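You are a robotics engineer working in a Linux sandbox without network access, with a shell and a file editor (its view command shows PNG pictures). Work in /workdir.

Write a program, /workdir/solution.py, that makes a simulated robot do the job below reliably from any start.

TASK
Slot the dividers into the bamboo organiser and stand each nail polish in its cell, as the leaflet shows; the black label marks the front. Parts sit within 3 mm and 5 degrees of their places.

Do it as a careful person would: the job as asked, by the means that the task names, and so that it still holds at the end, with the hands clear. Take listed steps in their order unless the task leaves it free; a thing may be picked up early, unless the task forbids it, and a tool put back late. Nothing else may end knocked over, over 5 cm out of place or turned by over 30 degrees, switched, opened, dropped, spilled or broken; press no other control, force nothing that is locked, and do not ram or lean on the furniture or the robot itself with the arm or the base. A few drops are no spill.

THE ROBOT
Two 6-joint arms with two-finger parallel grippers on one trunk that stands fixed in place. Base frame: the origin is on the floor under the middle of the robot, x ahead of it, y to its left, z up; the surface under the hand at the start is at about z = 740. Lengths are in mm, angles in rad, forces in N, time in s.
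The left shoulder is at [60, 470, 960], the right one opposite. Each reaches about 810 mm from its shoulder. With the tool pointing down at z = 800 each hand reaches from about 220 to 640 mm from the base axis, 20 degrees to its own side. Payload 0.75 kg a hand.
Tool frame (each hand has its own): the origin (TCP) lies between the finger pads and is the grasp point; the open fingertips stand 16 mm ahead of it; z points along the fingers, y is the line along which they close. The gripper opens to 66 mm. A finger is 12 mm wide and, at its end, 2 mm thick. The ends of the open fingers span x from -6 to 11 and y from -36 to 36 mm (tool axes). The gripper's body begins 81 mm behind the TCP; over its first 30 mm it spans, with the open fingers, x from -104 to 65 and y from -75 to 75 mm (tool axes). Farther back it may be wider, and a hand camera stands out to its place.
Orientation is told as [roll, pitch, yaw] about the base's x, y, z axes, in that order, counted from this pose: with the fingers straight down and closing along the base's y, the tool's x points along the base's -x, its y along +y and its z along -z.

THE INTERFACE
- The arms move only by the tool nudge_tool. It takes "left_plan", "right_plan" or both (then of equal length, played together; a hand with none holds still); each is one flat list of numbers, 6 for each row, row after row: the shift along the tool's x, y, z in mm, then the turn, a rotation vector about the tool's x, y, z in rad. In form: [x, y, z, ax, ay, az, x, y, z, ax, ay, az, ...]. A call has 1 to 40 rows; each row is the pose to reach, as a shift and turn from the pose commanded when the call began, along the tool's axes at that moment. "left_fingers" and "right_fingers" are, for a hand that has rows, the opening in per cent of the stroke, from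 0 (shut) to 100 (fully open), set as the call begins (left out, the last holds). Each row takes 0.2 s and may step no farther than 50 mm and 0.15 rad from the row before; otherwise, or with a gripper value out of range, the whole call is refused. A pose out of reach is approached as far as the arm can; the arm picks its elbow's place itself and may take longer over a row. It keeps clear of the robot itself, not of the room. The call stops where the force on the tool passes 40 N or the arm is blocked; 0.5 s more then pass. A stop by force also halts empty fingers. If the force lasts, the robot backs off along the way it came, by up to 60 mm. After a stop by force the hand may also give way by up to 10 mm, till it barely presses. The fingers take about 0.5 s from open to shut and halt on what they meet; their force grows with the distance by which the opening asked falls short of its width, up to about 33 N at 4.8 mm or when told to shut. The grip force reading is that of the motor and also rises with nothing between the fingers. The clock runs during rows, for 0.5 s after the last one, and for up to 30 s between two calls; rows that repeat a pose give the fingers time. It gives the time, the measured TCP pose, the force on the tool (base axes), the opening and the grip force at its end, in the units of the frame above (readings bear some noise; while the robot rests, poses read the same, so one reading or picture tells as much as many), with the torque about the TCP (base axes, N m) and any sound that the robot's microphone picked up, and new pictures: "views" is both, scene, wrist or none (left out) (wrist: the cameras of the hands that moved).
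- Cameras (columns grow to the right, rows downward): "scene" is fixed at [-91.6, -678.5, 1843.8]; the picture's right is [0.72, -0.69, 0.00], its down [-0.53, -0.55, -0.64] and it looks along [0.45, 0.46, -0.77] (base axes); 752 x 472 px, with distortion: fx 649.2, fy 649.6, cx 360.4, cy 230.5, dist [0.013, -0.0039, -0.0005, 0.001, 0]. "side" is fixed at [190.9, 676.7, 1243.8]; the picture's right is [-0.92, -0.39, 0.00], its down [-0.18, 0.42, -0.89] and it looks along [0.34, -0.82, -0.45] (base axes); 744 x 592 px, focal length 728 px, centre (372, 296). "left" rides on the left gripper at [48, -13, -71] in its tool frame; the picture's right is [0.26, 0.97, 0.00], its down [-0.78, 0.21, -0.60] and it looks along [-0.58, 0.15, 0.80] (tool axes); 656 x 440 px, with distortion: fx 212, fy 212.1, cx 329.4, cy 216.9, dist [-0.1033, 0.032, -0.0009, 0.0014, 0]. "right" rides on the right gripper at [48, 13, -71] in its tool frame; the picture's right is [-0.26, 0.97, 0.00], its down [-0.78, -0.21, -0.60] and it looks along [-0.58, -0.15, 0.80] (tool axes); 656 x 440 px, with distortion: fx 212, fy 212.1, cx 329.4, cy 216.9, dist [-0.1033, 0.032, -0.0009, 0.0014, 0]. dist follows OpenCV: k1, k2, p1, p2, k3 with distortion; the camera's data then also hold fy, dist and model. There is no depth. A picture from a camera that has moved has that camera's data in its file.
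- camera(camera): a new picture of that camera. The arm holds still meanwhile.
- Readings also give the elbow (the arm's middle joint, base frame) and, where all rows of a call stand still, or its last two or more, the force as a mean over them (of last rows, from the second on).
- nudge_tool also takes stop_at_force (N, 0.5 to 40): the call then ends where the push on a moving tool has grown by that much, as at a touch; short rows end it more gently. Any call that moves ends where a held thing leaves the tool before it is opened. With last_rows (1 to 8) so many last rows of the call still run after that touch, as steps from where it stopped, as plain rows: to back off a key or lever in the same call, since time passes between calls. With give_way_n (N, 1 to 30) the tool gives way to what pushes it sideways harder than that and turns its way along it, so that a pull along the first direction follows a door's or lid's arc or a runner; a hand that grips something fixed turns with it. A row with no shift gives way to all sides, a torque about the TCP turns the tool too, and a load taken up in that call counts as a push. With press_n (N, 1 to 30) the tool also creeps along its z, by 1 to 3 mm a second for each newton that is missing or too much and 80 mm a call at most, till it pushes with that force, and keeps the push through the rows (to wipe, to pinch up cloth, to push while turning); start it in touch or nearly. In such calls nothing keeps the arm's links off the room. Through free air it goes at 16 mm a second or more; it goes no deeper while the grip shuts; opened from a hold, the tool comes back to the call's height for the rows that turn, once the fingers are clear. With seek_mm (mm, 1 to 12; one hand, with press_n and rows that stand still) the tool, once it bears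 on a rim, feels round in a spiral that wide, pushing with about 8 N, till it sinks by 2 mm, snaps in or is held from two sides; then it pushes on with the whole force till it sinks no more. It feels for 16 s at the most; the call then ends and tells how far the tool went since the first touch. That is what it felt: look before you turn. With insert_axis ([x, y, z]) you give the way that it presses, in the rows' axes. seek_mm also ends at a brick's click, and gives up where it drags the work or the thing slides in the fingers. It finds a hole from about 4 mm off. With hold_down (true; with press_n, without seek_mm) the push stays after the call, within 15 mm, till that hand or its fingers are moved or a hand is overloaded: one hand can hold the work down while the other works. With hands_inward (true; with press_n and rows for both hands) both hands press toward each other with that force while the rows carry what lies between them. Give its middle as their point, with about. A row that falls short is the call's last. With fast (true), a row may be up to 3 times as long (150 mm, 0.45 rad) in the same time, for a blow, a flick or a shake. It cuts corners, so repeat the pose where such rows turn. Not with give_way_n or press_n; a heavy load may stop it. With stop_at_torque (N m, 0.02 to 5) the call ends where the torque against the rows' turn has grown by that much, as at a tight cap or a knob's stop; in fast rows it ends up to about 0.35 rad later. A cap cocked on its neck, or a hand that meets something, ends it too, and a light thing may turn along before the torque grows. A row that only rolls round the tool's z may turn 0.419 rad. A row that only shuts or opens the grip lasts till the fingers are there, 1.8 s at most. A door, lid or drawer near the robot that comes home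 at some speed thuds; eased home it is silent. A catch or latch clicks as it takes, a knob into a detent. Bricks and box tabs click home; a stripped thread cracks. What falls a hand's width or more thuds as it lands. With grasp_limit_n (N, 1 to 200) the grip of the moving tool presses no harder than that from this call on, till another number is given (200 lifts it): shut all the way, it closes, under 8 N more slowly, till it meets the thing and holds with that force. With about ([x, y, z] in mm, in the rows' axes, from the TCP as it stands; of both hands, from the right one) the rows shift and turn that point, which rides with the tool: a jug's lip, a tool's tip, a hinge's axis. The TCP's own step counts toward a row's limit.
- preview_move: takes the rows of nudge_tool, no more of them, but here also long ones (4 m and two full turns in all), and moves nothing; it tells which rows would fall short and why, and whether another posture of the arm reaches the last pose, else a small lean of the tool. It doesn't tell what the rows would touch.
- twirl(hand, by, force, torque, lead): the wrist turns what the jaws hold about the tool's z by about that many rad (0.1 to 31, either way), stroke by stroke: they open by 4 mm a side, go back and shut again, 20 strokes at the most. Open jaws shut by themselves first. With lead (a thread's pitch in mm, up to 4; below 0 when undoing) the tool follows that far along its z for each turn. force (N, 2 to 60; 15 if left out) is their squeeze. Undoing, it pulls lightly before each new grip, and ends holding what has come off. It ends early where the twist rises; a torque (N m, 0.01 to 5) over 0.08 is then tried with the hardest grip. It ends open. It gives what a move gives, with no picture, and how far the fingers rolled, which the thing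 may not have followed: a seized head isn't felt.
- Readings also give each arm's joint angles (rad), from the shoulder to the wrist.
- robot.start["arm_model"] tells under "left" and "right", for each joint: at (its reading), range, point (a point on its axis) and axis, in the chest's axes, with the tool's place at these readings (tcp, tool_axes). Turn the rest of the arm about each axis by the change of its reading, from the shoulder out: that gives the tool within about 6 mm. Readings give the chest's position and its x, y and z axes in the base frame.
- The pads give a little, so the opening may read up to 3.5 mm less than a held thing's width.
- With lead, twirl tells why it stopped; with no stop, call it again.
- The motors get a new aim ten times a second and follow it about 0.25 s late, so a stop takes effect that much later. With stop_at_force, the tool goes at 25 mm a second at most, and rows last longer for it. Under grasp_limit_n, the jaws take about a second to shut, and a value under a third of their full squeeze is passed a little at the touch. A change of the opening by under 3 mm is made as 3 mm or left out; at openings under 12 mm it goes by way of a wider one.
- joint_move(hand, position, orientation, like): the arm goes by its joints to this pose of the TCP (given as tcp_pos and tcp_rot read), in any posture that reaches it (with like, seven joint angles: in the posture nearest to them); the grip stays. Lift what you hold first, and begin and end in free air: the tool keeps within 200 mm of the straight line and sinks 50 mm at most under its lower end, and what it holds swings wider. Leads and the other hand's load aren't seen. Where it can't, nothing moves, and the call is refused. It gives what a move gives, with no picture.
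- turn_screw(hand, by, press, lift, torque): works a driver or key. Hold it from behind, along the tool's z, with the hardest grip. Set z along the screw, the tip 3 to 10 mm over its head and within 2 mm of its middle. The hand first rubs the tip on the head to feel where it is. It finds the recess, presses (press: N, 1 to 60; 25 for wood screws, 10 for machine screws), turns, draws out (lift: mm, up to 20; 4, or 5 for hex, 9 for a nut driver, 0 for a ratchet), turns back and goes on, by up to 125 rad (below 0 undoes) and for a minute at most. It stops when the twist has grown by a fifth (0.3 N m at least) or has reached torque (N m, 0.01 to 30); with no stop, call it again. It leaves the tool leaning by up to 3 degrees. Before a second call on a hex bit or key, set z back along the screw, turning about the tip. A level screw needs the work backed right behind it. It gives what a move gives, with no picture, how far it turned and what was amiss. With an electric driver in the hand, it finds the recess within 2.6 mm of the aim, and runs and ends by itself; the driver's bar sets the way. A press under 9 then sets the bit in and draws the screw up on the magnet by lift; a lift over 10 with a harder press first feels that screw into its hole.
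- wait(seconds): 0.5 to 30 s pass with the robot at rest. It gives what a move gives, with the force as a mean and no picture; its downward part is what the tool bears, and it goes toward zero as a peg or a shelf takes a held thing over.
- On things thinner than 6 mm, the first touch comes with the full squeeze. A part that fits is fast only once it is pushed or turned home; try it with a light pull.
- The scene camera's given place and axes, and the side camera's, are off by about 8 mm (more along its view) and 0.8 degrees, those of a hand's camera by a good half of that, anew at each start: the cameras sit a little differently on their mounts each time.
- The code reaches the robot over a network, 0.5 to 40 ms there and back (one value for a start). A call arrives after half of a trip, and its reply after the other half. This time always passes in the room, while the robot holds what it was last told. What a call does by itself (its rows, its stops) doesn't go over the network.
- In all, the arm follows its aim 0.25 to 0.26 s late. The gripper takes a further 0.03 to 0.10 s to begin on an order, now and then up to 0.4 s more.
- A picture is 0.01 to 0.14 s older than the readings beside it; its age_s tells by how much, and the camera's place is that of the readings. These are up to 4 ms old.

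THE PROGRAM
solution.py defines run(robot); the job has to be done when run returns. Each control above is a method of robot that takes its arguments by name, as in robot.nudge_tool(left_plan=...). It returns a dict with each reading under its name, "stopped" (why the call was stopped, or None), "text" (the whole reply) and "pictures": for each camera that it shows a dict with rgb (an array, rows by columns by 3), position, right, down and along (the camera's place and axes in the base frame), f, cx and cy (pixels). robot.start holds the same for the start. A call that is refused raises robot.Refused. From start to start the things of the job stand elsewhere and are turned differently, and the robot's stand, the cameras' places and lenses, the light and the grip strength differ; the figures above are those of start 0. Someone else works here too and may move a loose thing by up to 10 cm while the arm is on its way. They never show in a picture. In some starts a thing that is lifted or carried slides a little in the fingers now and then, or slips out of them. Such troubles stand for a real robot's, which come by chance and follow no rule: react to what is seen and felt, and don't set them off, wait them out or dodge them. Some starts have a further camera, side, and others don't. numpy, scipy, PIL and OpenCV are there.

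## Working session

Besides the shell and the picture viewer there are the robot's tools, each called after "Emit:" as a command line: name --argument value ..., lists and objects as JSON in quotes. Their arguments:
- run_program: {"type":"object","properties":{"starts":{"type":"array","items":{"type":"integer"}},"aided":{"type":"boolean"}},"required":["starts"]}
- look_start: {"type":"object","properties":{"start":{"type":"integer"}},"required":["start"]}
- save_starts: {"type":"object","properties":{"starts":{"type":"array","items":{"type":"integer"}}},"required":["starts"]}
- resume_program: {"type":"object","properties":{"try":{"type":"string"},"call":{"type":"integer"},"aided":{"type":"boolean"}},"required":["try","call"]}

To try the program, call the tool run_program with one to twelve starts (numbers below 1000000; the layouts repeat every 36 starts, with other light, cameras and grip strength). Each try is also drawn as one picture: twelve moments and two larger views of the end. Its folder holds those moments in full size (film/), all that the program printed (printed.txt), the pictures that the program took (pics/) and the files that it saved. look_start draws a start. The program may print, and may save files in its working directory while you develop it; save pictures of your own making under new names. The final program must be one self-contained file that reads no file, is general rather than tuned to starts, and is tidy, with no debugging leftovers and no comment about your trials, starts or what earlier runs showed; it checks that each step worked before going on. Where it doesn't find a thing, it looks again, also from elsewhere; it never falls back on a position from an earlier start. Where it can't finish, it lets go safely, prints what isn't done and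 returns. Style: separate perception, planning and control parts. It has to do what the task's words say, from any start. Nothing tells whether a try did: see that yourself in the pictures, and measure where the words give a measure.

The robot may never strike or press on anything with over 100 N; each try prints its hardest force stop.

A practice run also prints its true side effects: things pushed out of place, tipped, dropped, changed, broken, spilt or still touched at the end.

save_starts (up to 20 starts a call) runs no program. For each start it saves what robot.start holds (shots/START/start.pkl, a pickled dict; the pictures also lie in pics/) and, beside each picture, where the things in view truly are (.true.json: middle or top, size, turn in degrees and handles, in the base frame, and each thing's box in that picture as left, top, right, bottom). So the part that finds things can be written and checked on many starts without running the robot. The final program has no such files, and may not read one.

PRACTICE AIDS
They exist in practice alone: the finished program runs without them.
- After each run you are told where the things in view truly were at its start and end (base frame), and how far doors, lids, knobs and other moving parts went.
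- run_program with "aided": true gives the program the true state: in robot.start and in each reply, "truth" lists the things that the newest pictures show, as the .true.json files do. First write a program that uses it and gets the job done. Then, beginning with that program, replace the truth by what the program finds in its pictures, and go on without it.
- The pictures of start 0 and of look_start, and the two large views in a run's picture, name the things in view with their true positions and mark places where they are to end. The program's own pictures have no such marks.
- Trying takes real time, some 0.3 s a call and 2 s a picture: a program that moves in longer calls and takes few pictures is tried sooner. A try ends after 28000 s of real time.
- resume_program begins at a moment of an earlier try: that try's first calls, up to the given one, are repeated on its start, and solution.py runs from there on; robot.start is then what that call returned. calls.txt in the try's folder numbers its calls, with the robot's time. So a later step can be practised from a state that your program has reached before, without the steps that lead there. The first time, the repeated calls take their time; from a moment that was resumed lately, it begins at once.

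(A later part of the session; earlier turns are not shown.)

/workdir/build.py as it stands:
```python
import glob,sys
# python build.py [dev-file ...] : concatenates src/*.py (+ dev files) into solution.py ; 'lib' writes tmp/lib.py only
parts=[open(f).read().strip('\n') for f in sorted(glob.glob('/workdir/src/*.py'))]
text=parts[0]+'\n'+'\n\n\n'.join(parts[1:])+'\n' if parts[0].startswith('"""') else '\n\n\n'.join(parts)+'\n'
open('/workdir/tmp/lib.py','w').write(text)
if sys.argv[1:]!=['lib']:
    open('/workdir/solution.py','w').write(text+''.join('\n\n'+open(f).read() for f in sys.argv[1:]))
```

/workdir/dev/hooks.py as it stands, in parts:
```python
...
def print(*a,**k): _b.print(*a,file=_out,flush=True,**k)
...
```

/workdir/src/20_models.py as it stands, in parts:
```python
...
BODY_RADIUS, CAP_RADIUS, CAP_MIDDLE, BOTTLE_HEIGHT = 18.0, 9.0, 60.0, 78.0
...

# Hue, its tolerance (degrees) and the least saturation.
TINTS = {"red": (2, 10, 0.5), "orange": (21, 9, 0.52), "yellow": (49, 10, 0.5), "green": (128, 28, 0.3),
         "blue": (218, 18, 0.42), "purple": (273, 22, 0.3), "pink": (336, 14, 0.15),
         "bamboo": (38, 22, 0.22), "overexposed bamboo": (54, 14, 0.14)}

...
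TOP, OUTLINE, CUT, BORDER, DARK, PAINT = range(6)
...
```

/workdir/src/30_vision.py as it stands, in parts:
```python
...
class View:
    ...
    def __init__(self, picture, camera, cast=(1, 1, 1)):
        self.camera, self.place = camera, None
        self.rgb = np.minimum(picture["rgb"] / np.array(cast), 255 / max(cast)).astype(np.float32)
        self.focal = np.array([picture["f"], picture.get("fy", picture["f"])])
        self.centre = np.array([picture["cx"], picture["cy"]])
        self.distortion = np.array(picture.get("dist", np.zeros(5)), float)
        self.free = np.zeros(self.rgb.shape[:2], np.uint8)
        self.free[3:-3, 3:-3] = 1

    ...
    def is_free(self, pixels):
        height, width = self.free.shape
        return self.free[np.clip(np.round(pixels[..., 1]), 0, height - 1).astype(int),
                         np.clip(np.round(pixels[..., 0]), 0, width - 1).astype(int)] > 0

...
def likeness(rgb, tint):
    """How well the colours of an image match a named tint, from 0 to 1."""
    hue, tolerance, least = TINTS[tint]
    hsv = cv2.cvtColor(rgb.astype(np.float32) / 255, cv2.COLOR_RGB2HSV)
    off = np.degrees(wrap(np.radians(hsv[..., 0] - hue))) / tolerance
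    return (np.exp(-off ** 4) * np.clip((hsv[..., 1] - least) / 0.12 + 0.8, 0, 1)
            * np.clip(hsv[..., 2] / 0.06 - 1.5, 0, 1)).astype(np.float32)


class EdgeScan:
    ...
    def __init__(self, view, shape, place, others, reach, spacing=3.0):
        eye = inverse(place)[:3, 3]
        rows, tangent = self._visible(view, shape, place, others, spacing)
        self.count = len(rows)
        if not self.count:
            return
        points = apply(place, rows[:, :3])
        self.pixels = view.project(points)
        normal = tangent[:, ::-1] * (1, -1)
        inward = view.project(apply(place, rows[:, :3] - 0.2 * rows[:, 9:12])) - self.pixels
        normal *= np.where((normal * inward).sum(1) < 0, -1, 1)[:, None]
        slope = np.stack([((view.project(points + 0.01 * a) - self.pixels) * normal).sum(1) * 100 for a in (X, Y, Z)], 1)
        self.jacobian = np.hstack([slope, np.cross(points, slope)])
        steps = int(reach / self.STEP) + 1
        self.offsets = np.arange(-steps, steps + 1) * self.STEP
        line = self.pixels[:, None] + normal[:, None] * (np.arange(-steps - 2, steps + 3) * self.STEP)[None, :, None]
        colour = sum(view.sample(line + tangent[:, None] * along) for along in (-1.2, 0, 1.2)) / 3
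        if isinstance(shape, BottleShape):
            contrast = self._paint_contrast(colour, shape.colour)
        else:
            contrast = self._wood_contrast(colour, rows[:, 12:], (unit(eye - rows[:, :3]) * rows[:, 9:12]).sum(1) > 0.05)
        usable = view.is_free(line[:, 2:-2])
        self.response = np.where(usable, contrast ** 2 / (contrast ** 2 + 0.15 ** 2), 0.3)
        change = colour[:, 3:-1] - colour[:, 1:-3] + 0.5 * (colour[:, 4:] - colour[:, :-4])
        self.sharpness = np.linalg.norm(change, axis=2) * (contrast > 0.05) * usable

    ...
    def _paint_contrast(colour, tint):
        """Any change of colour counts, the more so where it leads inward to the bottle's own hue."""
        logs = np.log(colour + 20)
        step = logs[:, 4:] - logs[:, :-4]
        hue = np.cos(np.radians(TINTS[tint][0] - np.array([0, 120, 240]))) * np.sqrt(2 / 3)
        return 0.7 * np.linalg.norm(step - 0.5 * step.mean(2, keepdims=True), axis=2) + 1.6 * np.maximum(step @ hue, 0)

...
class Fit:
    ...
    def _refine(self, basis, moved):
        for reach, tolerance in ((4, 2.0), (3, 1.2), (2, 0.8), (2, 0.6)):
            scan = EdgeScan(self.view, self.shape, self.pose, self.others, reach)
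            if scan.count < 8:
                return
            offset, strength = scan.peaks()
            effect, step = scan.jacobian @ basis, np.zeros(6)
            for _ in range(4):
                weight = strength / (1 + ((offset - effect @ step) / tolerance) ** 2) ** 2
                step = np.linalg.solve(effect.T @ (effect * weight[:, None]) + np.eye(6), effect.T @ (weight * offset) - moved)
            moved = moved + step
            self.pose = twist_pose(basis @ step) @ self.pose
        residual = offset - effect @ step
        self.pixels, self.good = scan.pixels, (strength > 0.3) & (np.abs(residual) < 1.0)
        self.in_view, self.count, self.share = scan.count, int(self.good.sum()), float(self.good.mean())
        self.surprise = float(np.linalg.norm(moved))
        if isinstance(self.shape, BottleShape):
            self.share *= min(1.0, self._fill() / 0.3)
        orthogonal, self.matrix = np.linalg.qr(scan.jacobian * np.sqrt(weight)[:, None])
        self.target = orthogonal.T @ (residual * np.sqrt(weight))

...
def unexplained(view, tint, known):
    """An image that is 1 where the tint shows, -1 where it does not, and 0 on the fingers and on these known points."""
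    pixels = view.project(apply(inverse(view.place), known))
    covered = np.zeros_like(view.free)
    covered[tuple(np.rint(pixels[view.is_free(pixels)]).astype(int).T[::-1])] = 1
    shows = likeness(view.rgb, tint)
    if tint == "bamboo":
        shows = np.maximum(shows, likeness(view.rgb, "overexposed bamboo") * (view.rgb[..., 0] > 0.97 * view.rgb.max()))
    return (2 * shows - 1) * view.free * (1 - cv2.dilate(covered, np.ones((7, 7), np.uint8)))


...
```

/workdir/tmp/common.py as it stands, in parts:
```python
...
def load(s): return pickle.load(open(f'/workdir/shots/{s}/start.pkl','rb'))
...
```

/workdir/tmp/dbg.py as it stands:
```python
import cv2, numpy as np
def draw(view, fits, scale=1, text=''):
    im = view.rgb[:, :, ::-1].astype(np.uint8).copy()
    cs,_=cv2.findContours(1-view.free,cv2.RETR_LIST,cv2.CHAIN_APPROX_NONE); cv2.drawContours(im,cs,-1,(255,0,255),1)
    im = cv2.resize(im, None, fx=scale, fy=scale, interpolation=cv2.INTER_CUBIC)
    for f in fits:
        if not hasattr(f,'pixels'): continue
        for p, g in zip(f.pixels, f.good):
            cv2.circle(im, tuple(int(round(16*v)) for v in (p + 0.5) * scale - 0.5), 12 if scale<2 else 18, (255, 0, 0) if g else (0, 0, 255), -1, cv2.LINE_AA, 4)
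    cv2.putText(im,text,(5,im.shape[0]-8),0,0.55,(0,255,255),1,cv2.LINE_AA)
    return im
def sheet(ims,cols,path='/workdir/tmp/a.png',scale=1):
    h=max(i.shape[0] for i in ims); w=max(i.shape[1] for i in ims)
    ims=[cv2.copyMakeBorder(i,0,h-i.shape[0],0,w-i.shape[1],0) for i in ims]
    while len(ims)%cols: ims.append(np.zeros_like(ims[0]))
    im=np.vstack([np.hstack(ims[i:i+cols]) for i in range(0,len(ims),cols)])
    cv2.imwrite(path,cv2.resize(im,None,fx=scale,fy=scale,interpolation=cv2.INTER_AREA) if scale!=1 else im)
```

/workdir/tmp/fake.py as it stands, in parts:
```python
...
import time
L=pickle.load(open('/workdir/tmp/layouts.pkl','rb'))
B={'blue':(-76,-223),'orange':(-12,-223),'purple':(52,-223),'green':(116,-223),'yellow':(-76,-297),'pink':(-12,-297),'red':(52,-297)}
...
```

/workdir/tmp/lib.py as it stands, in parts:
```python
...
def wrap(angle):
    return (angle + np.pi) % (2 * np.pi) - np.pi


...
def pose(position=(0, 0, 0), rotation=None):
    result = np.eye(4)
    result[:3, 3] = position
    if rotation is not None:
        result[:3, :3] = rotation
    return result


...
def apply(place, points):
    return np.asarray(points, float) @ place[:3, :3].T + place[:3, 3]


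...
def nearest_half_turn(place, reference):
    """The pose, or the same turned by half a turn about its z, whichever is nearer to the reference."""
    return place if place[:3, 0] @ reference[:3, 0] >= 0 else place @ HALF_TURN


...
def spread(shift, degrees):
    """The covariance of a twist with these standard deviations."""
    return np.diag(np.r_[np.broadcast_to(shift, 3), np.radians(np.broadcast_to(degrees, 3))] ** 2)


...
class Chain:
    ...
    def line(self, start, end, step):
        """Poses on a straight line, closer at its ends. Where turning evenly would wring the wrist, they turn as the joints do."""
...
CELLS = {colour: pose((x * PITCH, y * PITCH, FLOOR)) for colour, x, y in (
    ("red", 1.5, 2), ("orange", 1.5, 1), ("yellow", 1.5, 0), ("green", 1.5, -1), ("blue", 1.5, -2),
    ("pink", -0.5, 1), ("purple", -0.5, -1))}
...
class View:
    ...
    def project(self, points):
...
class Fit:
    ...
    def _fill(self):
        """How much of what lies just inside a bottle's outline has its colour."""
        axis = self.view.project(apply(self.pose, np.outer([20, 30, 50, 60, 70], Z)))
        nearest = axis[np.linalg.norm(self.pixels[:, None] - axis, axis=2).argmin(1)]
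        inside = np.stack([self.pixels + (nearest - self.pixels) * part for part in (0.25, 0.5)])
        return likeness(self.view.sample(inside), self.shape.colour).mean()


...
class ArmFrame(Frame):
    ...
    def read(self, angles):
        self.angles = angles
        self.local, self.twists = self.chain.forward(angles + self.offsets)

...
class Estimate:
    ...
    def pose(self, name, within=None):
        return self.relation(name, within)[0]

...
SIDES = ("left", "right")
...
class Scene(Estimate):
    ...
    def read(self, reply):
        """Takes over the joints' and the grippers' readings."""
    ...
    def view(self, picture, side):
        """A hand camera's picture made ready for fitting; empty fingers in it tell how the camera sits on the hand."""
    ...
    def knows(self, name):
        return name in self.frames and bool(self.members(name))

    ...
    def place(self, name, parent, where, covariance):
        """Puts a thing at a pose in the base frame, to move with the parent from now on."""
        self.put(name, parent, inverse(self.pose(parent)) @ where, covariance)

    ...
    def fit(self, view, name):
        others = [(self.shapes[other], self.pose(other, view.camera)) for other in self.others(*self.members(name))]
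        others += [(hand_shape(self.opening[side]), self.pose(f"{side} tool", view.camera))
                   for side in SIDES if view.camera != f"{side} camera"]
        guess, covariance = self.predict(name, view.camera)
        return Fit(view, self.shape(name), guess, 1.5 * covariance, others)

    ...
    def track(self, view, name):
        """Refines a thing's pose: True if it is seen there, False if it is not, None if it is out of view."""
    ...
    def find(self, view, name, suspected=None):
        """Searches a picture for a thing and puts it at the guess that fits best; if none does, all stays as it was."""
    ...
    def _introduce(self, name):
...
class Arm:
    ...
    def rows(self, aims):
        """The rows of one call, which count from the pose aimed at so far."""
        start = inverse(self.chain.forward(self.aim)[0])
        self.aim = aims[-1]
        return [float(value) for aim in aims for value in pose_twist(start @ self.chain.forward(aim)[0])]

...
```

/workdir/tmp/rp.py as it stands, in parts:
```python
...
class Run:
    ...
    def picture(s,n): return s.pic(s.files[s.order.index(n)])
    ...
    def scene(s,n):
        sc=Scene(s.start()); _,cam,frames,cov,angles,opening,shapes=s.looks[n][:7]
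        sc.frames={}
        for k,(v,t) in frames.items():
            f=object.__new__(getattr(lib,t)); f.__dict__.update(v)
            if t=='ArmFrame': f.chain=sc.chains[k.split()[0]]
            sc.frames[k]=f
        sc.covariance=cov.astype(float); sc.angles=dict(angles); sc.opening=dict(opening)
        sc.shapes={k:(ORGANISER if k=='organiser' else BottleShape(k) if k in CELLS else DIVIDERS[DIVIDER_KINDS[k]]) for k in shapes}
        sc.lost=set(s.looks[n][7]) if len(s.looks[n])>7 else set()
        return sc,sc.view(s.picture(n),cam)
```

View /workdir/tmp/a.png

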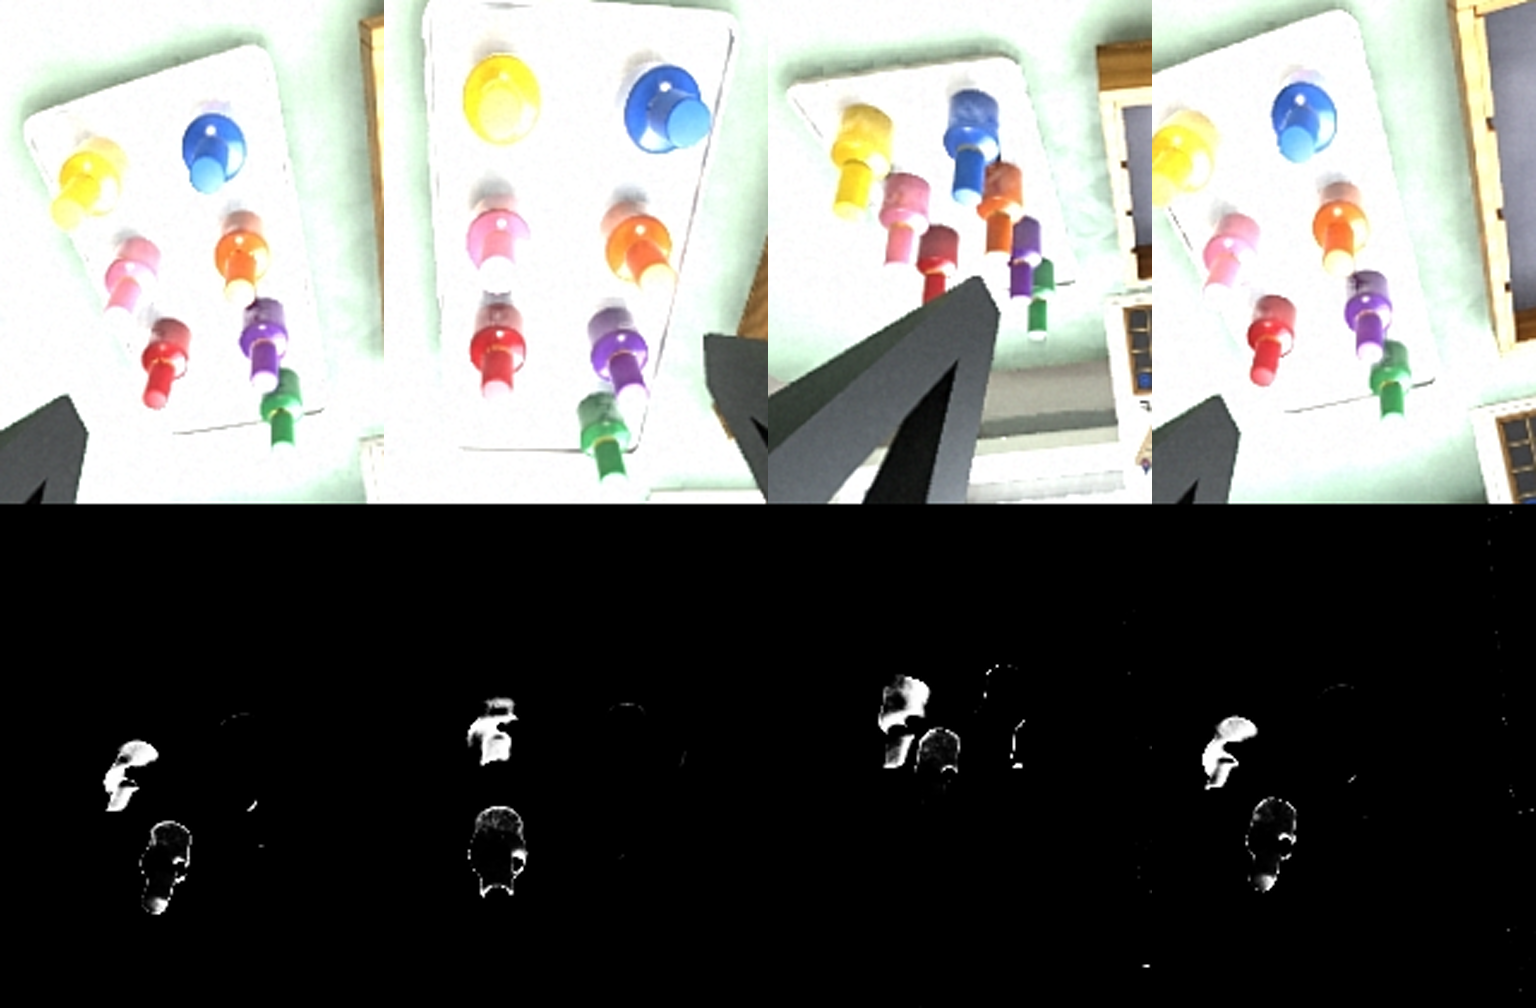

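```bash
cd /workdir/tmp && cat > t37.py <<'E'
from rp import *
import time
B={'blue':(-76,-223),'orange':(-12,-223),'purple':(52,-223),'green':(116,-223),'yellow':(-76,-297),'pink':(-12,-297),'red':(52,-297)}
L=pickle.load(open('/workdir/tmp/layouts.pkl','rb'))
gain=float(sys.argv[1])
for run in sys.argv[2:]:
    R=Run(run); o=L[int(run.split('start')[1])%36][0]
    ns=[n for n in R.order if n<18 and R.looks[n][1]=='right'][:4]
    res={c:[] for c in B}
    for n in ns:
        sc,v=R.scene(n)
        if gain!=1:
            p=R.picture(n); p['rgb']=np.clip(p['rgb']*gain,0,255).astype(np.uint8); v=sc.view(p,'right')
        for c in B:
            if c in sc.shapes: del sc.shapes[c]
        if not(sc.knows('organiser') and sc.track(v,'organiser')): sc.find(v,'organiser')
        for c in CELLS:
            ok=sc.find(v,c)
            if ok:
                e=np.linalg.norm(sc.pose(c,'organiser')[:2,3]*np.sign(sc.pose('organiser')[0,0])-B[c]); res[c].append('%2d%s'%(sc.fit(v,c).share*100-.5,'!' if e>16 else ' '))
            else: res[c].append(' - ')
    print(run[:3]+run[9:],'white %.2f'%(v.rgb.min(2)>0.95*v.rgb.max()).mean(),'|'.join(c[:2]+':'+''.join(res[c]) for c in CELLS),flush=True)
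E
(python t37.py 1 029_start49 029_start98 028_start43 027_start51 023_start66 023_start47 028_start62 > o1.txt &  python t37.py 1.45 029_start98 028_start43 027_start51 023_start66 023_start47 028_start62 > o2.txt; wait); cat o1.txt o2.txt
```

```text
02949 white 0.25 re:64 67  - 93 |or:58 61 74 77 |ye: -  - 81 70!|gr: - 60 66 60 |bl:70 72 79 75 |pi: -  -  -  - |pu:70 62 80 88 
02998 white 0.00 re:87 78 86 86 |or:83 76 86 82 |ye:72  - 87 90 |gr:79 74  -  - |bl:84 94 89 92 |pi:72  - 76 81 |pu:71 76 90 82 
02843 white 0.07 re:83 81 82  - |or:73 78 73 72 |ye:91 85 82  - |gr:79 82  -  - |bl:68 75 77 74 |pi:72 60  - 70 |pu:82 79 75  - 
02751 white 0.07 re:84 84  -  - |or:73 69 62!72 |ye:72 82 84 81 |gr:87 74 65 72 |bl:70 80 80 84 |pi:61  -  -  - |pu:82  -  -  - 
02366 white 0.00 re:82 91 74 |or:77 68 78 |ye:96  -  - |gr:92  -  - |bl:72  -  - |pi:71  -  - |pu:87 83  - 
02347 white 0.00 re:82  -  - |or:77 85 93 |ye:80  -  - |gr:85 89 96 |bl:89 74 86 |pi:79 76 87 |pu:83  -  - 
02862 white 0.00 re:85 82 92 54!|or:76 83 90 76 |ye:89 90 94 64 |gr:91 89 93  - |bl:89 95 92 76 |pi:93 91 89 81 |pu:85 84 99  - 
02998 white 0.28 re:82 72 68 70 |or: -  - 64 67 |ye: -  - 80 74 |gr:70  -  -  - |bl:59  - 70 70 |pi: -  -  -  - |pu: - 61 72 77 
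02843 white 0.23 re:55  - 63  - |or:75! - 58!69 |ye: -  -  -  - |gr: -  -  -  - |bl:65 70 62 63 |pi: -  -  -  - |pu:62  -  -  - 
02751 white 0.49 re: -  -  -  - |or: -  -  -  - |ye: -  - 70 68 |gr: -  -  -  - |bl: - 55 63 60 |pi: -  -  -  - |pu: -  -  -  - 
02366 white 0.11 re:64 82 79 |or:68 70 74 |ye: -  -  - |gr:68  -  - |bl:71  -  - |pi: -  -  - |pu:66 81  - 
02347 white 0.10 re:77  -  - |or: - 73 84 |ye: -  -  - |gr: - 70 87 |bl:94 72 82 |pi: -  -  - |pu:79  -  - 
02862 white 0.15 re:83 88 89  - |or:71 62 82 73 |ye:88  - 77  - |gr:76 72  - 57!|bl:87 97 88 70 |pi: -  -  -  - |pu:78 76 87  - 
```

```bash
cd /workdir && python - <<'E'
def sub(f,a,b):
    s=open(f).read(); assert s.count(a)==1,(f,a,s.count(a)); open(f,'w').write(s.replace(a,b))
f='src/30_vision.py'
sub(f,'''    shows = likeness(view.rgb, tint)
    if tint == "bamboo":
        shows = np.maximum(shows, likeness(view.rgb, "overexposed bamboo") * (view.rgb[..., 0] > 0.97 * view.rgb.max()))
    return (2 * shows - 1) * view.free''','''    return (2 * likeness(view.rgb, tint) - 1) * view.free''')
sub(f,'''    hue, tolerance, least = TINTS[tint]
    hsv = cv2.cvtColor(rgb.astype(np.float32) / 255, cv2.COLOR_RGB2HSV)
    off = np.degrees(wrap(np.radians(hsv[..., 0] - hue))) / tolerance
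    return (np.exp(-off ** 4) * np.clip((hsv[..., 1] - least) / 0.12 + 0.8, 0, 1)
            * np.clip(hsv[..., 2] / 0.06 - 1.5, 0, 1)).astype(np.float32)
''','''    hues, saturations, values = np.moveaxis(cv2.cvtColor(rgb.astype(np.float32) / 255, cv2.COLOR_RGB2HSV), -1, 0)

    def match(hue, tolerance, least):
        off = np.degrees(wrap(np.radians(hues - hue))) / tolerance
        return np.exp(-off ** 4) * np.clip((saturations - least) / 0.12 + 0.8, 0, 1)

    plain = match(*TINTS[tint]) * np.clip(values / 0.06 - 1.5, 0, 1)
    return np.maximum(plain, match(*GLARING_TINTS[tint]) * (values > 0.96) if tint in GLARING_TINTS else 0).astype(np.float32)
''')
sub(f,'''        self.rgb = np.minimum(picture["rgb"] / np.array(cast), 255 / max(cast)).astype(np.float32)
''','''        self.rgb = np.minimum(picture["rgb"] * (max(cast) / np.array(cast)), 255).astype(np.float32)
''')
sub(f,'''        logs = np.log(colour + 20)
        step''','''        logs = np.log(colour + 20) + 0.25 * np.clip((colour - 215) / 40, 0, 1) ** 2
        step''')
sub(f,'''        """Any change of colour counts, the more so where it leads inward to the bottle's own hue."""''','''        """Any change of colour counts, the more so where it leads inward to the bottle's own hue or is cut short by glare."""''')
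sub(f,'''        usable = view.is_free(line[:, 2:-2])
''','''        usable = view.is_free(line[:, 2:-2])
        self.washed_out = (rows[:, 12] == PAINT) & (rows[:, 2] > BOTTLE_HEIGHT - 1) & (colour[:, steps:-steps].min((1, 2)) > 235)
''')
sub(f,'''        self.in_view, self.count, self.share = scan.count, int(self.good.sum()), float(self.good.mean())
''','''        self.in_view, self.count = scan.count, int(self.good.sum())
        self.share = self.count / max((self.good | ~scan.washed_out).sum(), 1)
''')
sub('src/20_models.py','''"pink": (336, 14, 0.15),
         "bamboo": (38, 22, 0.22), "overexposed bamboo": (54, 14, 0.14)}''','''"pink": (336, 14, 0.15), "bamboo": (38, 22, 0.22)}
GLARING_TINTS = {"orange": (34, 9, 0.5), "yellow": (57, 9, 0.3), "pink": (316, 22, 0.1), "bamboo": (54, 14, 0.14)}''')
sub('src/20_models.py','''# Hue, its tolerance (degrees) and the least saturation.''','''# Hue, its tolerance (degrees) and the least saturation; and the same where a picture is overexposed.''')
E
python build.py lib; cd tmp; (python t37.py 1 029_start49 029_start98 028_start43 027_start51 023_start66 023_start47 028_start62 > o1.txt &  python t37.py 1.45 029_start98 028_start43 027_start51 023_start66 023_start47 028_start62 > o2.txt; wait); cat o1.txt o2.txt
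```

```text
02949 white 0.25 re:78 80  - 96 |or:70 76 79 82 |ye:77 97 89 93 |gr:69 70 66 78 |bl:72 81 81 75 |pi: - 64 68 75 |pu:79 69 80 95 
02998 white 0.00 re:87 83 88 81 |or:85 80 88 82 |ye:77 99 87 90 |gr:87 74  -  - |bl:84 94 85 92 |pi:75 77 81 85 |pu:70 78 86 87 
02843 white 0.07 re:83 81 78  - |or:77 78 75 73 |ye:89 85 82  - |gr:76 86 64  - |bl:71 81 80 74 |pi:75 82 67 83 |pu:84 89 62  - 
02751 white 0.07 re:87 88  -  - |or:73 72 61 69 |ye:70 89 86 81 |gr:94 76 66 72 |bl:68 83 82 84 |pi:77  -  -  - |pu:82  -  -  - 
02366 white 0.00 re:82 91 74 |or:82 69 78 |ye:96  -  - |gr:94  -  - |bl:74  -  - |pi:81  -  - |pu:87 84  - 
02347 white 0.00 re:84  -  - |or:79 85 93 |ye:86  -  - |gr:80 89 96 |bl:92 73 85 |pi:82 76 93 |pu:83  -  - 
02862 white 0.00 re:87 84 89  - |or:81 89 90 85 |ye:91 90 94 64 |gr:91 89 93 59!|bl:89 90 88 73 |pi:95 94 89 83 |pu:85 87 99  - 
02998 white 0.28 re:82 74 68 75 |or: -  - 72 68 |ye:74 77!78 75 |gr:73 54  -  - |bl:61  - 68 73 |pi: -  -  - 65 |pu:57 74 73 77 
02843 white 0.23 re:68 61 63  - |or:71 72 61 70 |ye:77 83 62  - |gr:65  -  -  - |bl:68 76 68 65 |pi: -  -  -  - |pu:68 60 55  - 
02751 white 0.49 re:63  -  -  - |or:63  -  -  - |ye: -  - 73 70 |gr:55  -  -  - |bl:50 69 64 64 |pi: -  -  - 66 |pu:56  -  -  - 
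02366 white 0.11 re:66 83 81 |or:72 69 75 |ye:89  -  - |gr:79  -  - |bl:77  -  - |pi: -  -  - |pu:72 83  - 
02347 white 0.10 re:80  -  - |or:61 73 84 |ye:60  -  - |gr:61 69 96 |bl:88 69 81 |pi: - 61 78 |pu:79  -  - 
02862 white 0.15 re:78 88 92 54!|or:72 80 82 72 |ye:84 76 79 72 |gr:75 81  - 57!|bl:85 97 88 73 |pi:73 64 77 68 |pu:88 80 89  - 
```

```bash
cd /workdir/tmp && cat > t38.py <<'E'
from rp import *
out=[]
for d in sorted(glob.glob('../shots/*'),key=lambda s:int(s.split('/')[-1]))+['../runs/029_start49','../runs/028_start43','../runs/027_start51','../runs/029_start98','../runs/028_start62']:
    row=[]
    for side in SIDES:
        f=glob.glob(d+'/pics/000_%s.png'%side)[0]; im=cv2.imread(f)
        row+= [np.median(im[400:435,560:640]) if side=='right' else np.median(im[400:435,15:95]), np.percentile(im[:150].max(2),70),(im.min(2)>245).mean()]
    out.append(row); print(d.split('/')[-1],np.round(row,2))
E
python t38.py | awk '{printf "%s;  ", $0; if (NR%3==0) print ""}'
```

```text
0 [168.   247.     0.15  94.   242.     0.05];  1 [ 57.   220.     0.03  14.   189.     0.  ];  2 [153.   228.     0.03  14.   184.     0.  ];  
3 [ 74. 192.   0.  15. 198.   0.];  4 [179.   234.     0.02  72.   195.     0.  ];  5 [ 80.   223.     0.14 139.   242.     0.03];  
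6 [126.   237.     0.03 104.   229.     0.01];  7 [129.   209.     0.01  99.   230.     0.01];  8 [125.   200.     0.    20.   217.     0.01];  
9 [148. 215.   0. 101. 234.   0.];  10 [157.   236.     0.03  71.   171.     0.  ];  11 [152.   240.     0.04  34.   210.     0.  ];  
12 [149.   241.     0.04  87.   223.     0.  ];  13 [ 66.   239.     0.04 111.   252.     0.02];  14 [179.   254.     0.08 110.   255.     0.16];  
15 [ 12.   240.     0.06  18.   206.     0.01];  16 [ 80. 208.   0.  81. 218.   0.];  17 [ 46.   235.     0.06  53.   222.     0.  ];  
18 [132.   233.     0.03  17.   201.     0.  ];  19 [ 12.   235.     0.   118.   255.     0.08];  20 [154.   238.     0.03 122.   255.     0.27];  
21 [  7.   210.     0.    78.   240.     0.05];  22 [ 20.   231.     0.01  26.   222.     0.  ];  23 [ 57.   235.     0.04  17.   198.     0.  ];  
24 [132. 205.   0.  84. 224.   0.];  25 [141.   242.     0.05  37.   255.     0.24];  26 [ 60.   241.     0.08  22.   243.     0.  ];  
27 [156.   236.     0.04 104.   242.     0.  ];  28 [147. 221.   0.  15. 191.   0.];  29 [162.   251.     0.05  12.   210.     0.01];  
30 [ 26.   255.     0.   134.   255.     0.12];  31 [161.   255.     0.13  76.   186.     0.  ];  32 [156.   246.     0.05 104.   231.     0.  ];  
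33 [130.   200.     0.    75.   209.     0.01];  34 [175.   253.     0.08 125.   229.     0.  ];  35 [144.   210.     0.02 120.   217.     0.01];  
029_start49 [133.   223.     0.    27.   255.     0.14];  028_start43 [128.   224.     0.02 105.   227.     0.  ];  027_start51 [122.   206.     0.    17.   211.     0.01];  
029_start98 [140.   232.     0.02  80.   203.     0.  ];  028_start62 [126.   237.     0.04  61.   185.     0.  ];  
```

```bash
cd /workdir && echo '{"slide":0,"survey":1}' > dev/opts.json; python build.py dev/hooks.py
```

```text
(no output)
```

Emit:
run_program --starts '[20,25,14]' --aided true

```text
start 20: the program ran to its end; ended at 19 s after 14 calls; force stops 0; side effects: none; picture: runs/030_start20/film.png
truly, at the start (base frame, mm): long divider middle [552.0, 371.0, 765.0], turned -1.0 degrees; long divider middle [551.0, 305.0, 765.0], turned -1.0 degrees; long divider middle [551.0, 239.0, 765.0], turned -1.0 degrees; short divider middle [553.0, 404.0, 765.0], turned -1.0 degrees; short divider middle [552.0, 338.0, 765.0], turned -1.0 degrees; short divider middle [551.0, 272.0, 765.0], turned -1.0 degrees; short divider middle [550.0, 206.0, 765.0], turned -1.0 degrees; nail polish bottle middle [592.0, -287.0, 784.0], turned -90.0 degrees; nail polish bottle middle [528.0, -213.0, 784.0], turned -90.0 degrees; nail polish bottle middle [464.0, -287.0, 784.0], turned -90.0 degrees; nail polish bottle middle [656.0, -213.0, 784.0], turned -90.0 degrees; nail polish bottle middle [464.0, -213.0, 784.0], turned -90.0 degrees; nail polish bottle middle [528.0, -287.0, 784.0], turned -90.0 degrees; nail polish bottle middle [592.0, -213.0, 784.0], turned -90.0 degrees; divider tray middle [551.0, 305.0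, 749.0], turned -91.0 degrees; bamboo organiser middle [540.0, 10.0, 763.0], turned -90.0 degrees
truly, at the end (base frame, mm): long divider middle [552.0, 371.0, 765.0], turned -1.0 degrees; long divider middle [551.0, 305.0, 765.0], turned -1.0 degrees; long divider middle [551.0, 239.0, 765.0], turned -1.0 degrees; short divider middle [553.0, 404.0, 765.0], turned -1.0 degrees; short divider middle [552.0, 338.0, 765.0], turned -1.0 degrees; short divider middle [551.0, 272.0, 765.0], turned -1.0 degrees; short divider middle [550.0, 206.0, 765.0], turned -1.0 degrees; nail polish bottle middle [592.0, -287.0, 784.0], turned -90.0 degrees; nail polish bottle middle [528.0, -213.0, 784.0], turned -90.0 degrees; nail polish bottle middle [464.0, -287.0, 784.0], turned -90.0 degrees; nail polish bottle middle [656.0, -213.0, 784.0], turned -90.0 degrees; nail polish bottle middle [464.0, -213.0, 784.0], turned -90.0 degrees; nail polish bottle middle [528.0, -287.0, 784.0], turned -90.0 degrees; nail polish bottle middle [592.0, -213.0, 784.0], turned -90.0 degrees; white tray middle [560.0, -250.0, 745.0], turned -90.0 degrees; bamboo organiser middle [540.0, 10.0, 763.0], turned -90.0 degrees
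    if _S[name]>_OPT.get(name,99): raise SystemError('dev stop')
SystemError: dev stop
calls 14 looks 8 real 26 cpu 8

start 25: the program ran to its end; ended at 41 s after 29 calls; force stops 0; side effects: none; picture: runs/030_start25/film.png
truly, at the start (base frame, mm): long divider middle [595.0, 371.0, 765.0], turned 4.0 degrees; long divider middle [600.0, 305.0, 765.0], turned 4.0 degrees; long divider middle [605.0, 239.0, 765.0], turned 4.0 degrees; short divider middle [593.0, 404.0, 765.0], turned 4.0 degrees; short divider middle [598.0, 338.0, 765.0], turned 4.0 degrees; short divider middle [602.0, 272.0, 765.0], turned 4.0 degrees; short divider middle [607.0, 207.0, 765.0], turned 4.0 degrees; nail polish bottle middle [642.0, -287.0, 784.0], turned -90.0 degrees; nail polish bottle middle [578.0, -213.0, 784.0], turned -90.0 degrees; nail polish bottle middle [514.0, -287.0, 784.0], turned -90.0 degrees; nail polish bottle middle [706.0, -213.0, 784.0], turned -90.0 degrees; nail polish bottle middle [514.0, -213.0, 784.0], turned -90.0 degrees; nail polish bottle middle [578.0, -287.0, 784.0], turned -90.0 degrees; nail polish bottle middle [642.0, -213.0, 784.0], turned -90.0 degrees; divider tray middle [600.0, 305.0, 749.0], turned -86.0 degrees; bamboo organiser middle [590.0, 10.0, 763.0], turned -90.0 degrees
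truly, at the end (base frame, mm): long divider middle [595.0, 371.0, 765.0], turned 4.0 degrees; long divider middle [600.0, 305.0, 765.0], turned 4.0 degrees; long divider middle [605.0, 239.0, 765.0], turned 4.0 degrees; short divider middle [593.0, 404.0, 765.0], turned 4.0 degrees; short divider middle [598.0, 338.0, 765.0], turned 4.0 degrees; short divider middle [602.0, 272.0, 765.0], turned 4.0 degrees; short divider middle [607.0, 207.0, 765.0], turned 4.0 degrees; nail polish bottle middle [642.0, -287.0, 784.0], turned -90.0 degrees; nail polish bottle middle [578.0, -213.0, 784.0], turned -90.0 degrees; nail polish bottle middle [514.0, -287.0, 784.0], turned -90.0 degrees; nail polish bottle middle [706.0, -213.0, 784.0], turned -90.0 degrees; nail polish bottle middle [514.0, -213.0, 784.0], turned -90.0 degrees; nail polish bottle middle [578.0, -287.0, 784.0], turned -90.0 degrees; nail polish bottle middle [642.0, -213.0, 784.0], turned -90.0 degrees; white tray middle [610.0, -250.0, 745.0], turned -90.0 degrees; bamboo organiser middle [590.0, 10.0, 763.0], turned -90.0 degrees
    if _S[name]>_OPT.get(name,99): raise SystemError('dev stop')
SystemError: dev stop
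calls 29 looks 18 real 48 cpu 13

start 14: the program ran to its end; ended at 17 s after 11 calls; force stops 0; side effects: none; picture: runs/030_start14/film.png
truly, at the start (base frame, mm): long divider middle [565.0, 321.0, 765.0], turned 0.0 degrees; long divider middle [565.0, 255.0, 765.0], turned 0.0 degrees; long divider middle [565.0, 189.0, 765.0], turned 0.0 degrees; short divider middle [565.0, 354.0, 765.0], turned 0.0 degrees; short divider middle [565.0, 288.0, 765.0], turned 0.0 degrees; short divider middle [565.0, 222.0, 765.0], turned 0.0 degrees; short divider middle [565.0, 156.0, 765.0], turned 0.0 degrees; nail polish bottle middle [592.0, -337.0, 784.0], turned -90.0 degrees; nail polish bottle middle [528.0, -263.0, 784.0], turned -90.0 degrees; nail polish bottle middle [464.0, -337.0, 784.0], turned -90.0 degrees; nail polish bottle middle [656.0, -263.0, 784.0], turned -90.0 degrees; nail polish bottle middle [464.0, -263.0, 784.0], turned -90.0 degrees; nail polish bottle middle [528.0, -337.0, 784.0], turned -90.0 degrees; nail polish bottle middle [592.0, -263.0, 784.0], turned -90.0 degrees; bamboo organiser middle [540.0, -40.0, 763.0], turned -90.0 degrees; white tray middle [560.0, -300.0, 745.0], turned -90.0 degrees
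truly, at the end (base frame, mm): long divider middle [565.0, 321.0, 765.0], turned 0.0 degrees; long divider middle [565.0, 255.0, 765.0], turned 0.0 degrees; long divider middle [565.0, 189.0, 765.0], turned 0.0 degrees; short divider middle [565.0, 354.0, 765.0], turned 0.0 degrees; short divider middle [565.0, 288.0, 765.0], turned 0.0 degrees; short divider middle [565.0, 222.0, 765.0], turned 0.0 degrees; short divider middle [565.0, 156.0, 765.0], turned 0.0 degrees; nail polish bottle middle [592.0, -337.0, 784.0], turned -90.0 degrees; nail polish bottle middle [528.0, -263.0, 784.0], turned -90.0 degrees; nail polish bottle middle [464.0, -337.0, 784.0], turned -90.0 degrees; nail polish bottle middle [656.0, -263.0, 784.0], turned -90.0 degrees; nail polish bottle middle [464.0, -263.0, 784.0], turned -90.0 degrees; nail polish bottle middle [528.0, -337.0, 784.0], turned -90.0 degrees; nail polish bottle middle [592.0, -263.0, 784.0], turned -90.0 degrees; bamboo organiser middle [540.0, -40.0, 763.0], turned -90.0 degrees; divider tray middle [565.0, 255.0, 749.0], turned -90.0 degrees
    if _S[name]>_OPT.get(name,99): raise SystemError('dev stop')
SystemError: dev stop
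calls 11 looks 6 real 22 cpu 7
```

```bash
cd /workdir/tmp && python t37.py 1 030_start20 030_start25 030_start14; cat > t39.py <<'E'
from rp import *
B={'blue':(-76,-223),'orange':(-12,-223),'purple':(52,-223),'green':(116,-223),'yellow':(-76,-297),'pink':(-12,-297),'red':(52,-297)}
ims=[]
for run in sys.argv[1:]:
    R=Run(run); row=[]
    for n in [n for n in R.order if R.looks[n][1]=='right'][:3]:
        sc,v=R.scene(n)
        for c in B:
            if c in sc.shapes: del sc.shapes[c]
        if not(sc.knows('organiser') and sc.track(v,'organiser')): sc.find(v,'organiser')
        fs=[]; O=nearest_half_turn(sc.pose('organiser'),np.eye(4))
        for c in CELLS:
            sc._introduce(c); sc.place(c,'table',pose(np.r_[apply(O,(*B[c],0))[:2],745]),spread((4,4,1),(0.3,0.3,0)))
        for c in CELLS: fs.append(sc.fit(v,c))
        print(run,n,[(c[:2],round(f.share,2),f.in_view,round(f._fill(),2) if f.in_view else 0) for c,f in zip(CELLS,fs)])
        px=v.project(apply(sc.pose('orange',v.camera),(20,-37,40))).astype(int); x,y=np.clip(px[0]-85,0,480),np.clip(px[1]-105,0,220)
        im=cv2.resize(v.rgb[y:y+210,x:x+170,::-1].astype(np.uint8),None,fx=3,fy=3,interpolation=cv2.INTER_CUBIC)
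        for f in fs:
            for p,g in zip(getattr(f,'pixels',[]),getattr(f,'good',[])): cv2.circle(im,tuple(int(round(16*c)) for c in (p-(x,y)+.5)*3-.5),20,(0,0,0) if g else (0,0,255),-1,cv2.LINE_AA,4)
        row.append(im)
    ims.append(np.hstack(row))
cv2.imwrite('a.png',np.vstack(ims))
E
python t39.py 030_start20 030_start25
```

```text
03020 white 0.16 re:82 75 62 77 |or:77 78 73 66 |ye:76 82 74 73 |gr:73  - 88 91 |bl:94 84 78 83 |pi:66 67 74 69 |pu:86 77 71 69 
03025 white 0.40 re:67 62  - 59 |or:69 60  - 71 |ye:67 66 68 67 |gr:67 52  - 64 |bl:68 76 68 72 |pi: -  -  - 66 |pu:73  -  - 63 
03014 white 0.09 re:78 85 99 |or:83 85 81 |ye:83 81 74 |gr:87 84 70 |bl:80 71 84 |pi:77 72 90 |pu:88 81 96 
030_start20 5 [('re', np.float64(0.82), 44, np.float32(0.55)), ('or', np.float64(0.76), 50, np.float32(0.49)), ('ye', np.float64(0.75), 56, np.float32(0.88)), ('gr', np.float64(0.77), 39, np.float32(0.53)), ('bl', np.float64(0.92), 60, np.float32(0.93)), ('pi', np.float64(0.67), 50, np.float32(0.46)), ('pu', np.float64(0.89), 47, np.float32(0.57))]
030_start20 8 [('re', np.float64(0.67), 51, np.float32(0.54)), ('or', np.float64(0.79), 61, np.float32(0.49)), ('ye', np.float64(0.83), 46, np.float32(0.83)), ('gr', np.float64(1.0), 9, np.float32(0.59)), ('bl', np.float64(0.85), 66, np.float32(0.66)), ('pi', np.float64(0.69), 56, np.float32(0.45)), ('pu', np.float64(0.79), 51, np.float32(0.45))]
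030_start20 11 [('re', np.float64(0.65), 23, np.float32(0.57)), ('or', np.float64(0.8), 41, np.float32(0.48)), ('ye', np.float64(0.8), 56, np.float32(0.88)), ('gr', np.float64(0.9), 29, np.float32(0.39)), ('bl', np.float64(0.82), 56, np.float32(0.52)), ('pi', np.float64(0.73), 49, np.float32(0.41)), ('pu', np.float64(0.75), 33, np.float32(0.38))]
030_start25 5 [('re', np.float64(0.76), 43, np.float32(0.35)), ('or', np.float64(0.68), 46, np.float32(0.38)), ('ye', np.float64(0.66), 50, np.float32(0.48)), ('gr', np.float64(0.66), 36, np.float32(0.37)), ('bl', np.float64(0.71), 50, np.float32(0.52)), ('pi', np.float64(0.56), 46, np.float32(0.33)), ('pu', np.float64(0.75), 40, np.float32(0.38))]
030_start25 8 [('re', np.float64(0.57), 49, np.float32(0.31)), ('or', np.float64(0.61), 45, np.float32(0.4)), ('ye', np.float64(0.58), 57, np.float32(0.53)), ('gr', np.float64(0.67), 36, np.float32(0.35)), ('bl', np.float64(0.79), 65, np.float32(0.45)), ('pi', np.float64(0.52), 50, np.float32(0.29)), ('pu', 0.0, 0, 0)]
030_start25 11 [('re', np.float64(0.8), 10, np.float32(0.64)), ('or', np.float64(0.61), 34, np.float32(0.39)), ('ye', np.float64(0.7), 48, np.float32(0.69)), ('gr', np.float64(0.59), 23, np.float32(0.4)), ('bl', np.float64(0.68), 48, np.float32(0.46)), ('pi', np.float64(0.71), 21, np.float32(0.34)), ('pu', np.float64(0.53), 29, np.float32(0.25))]
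```

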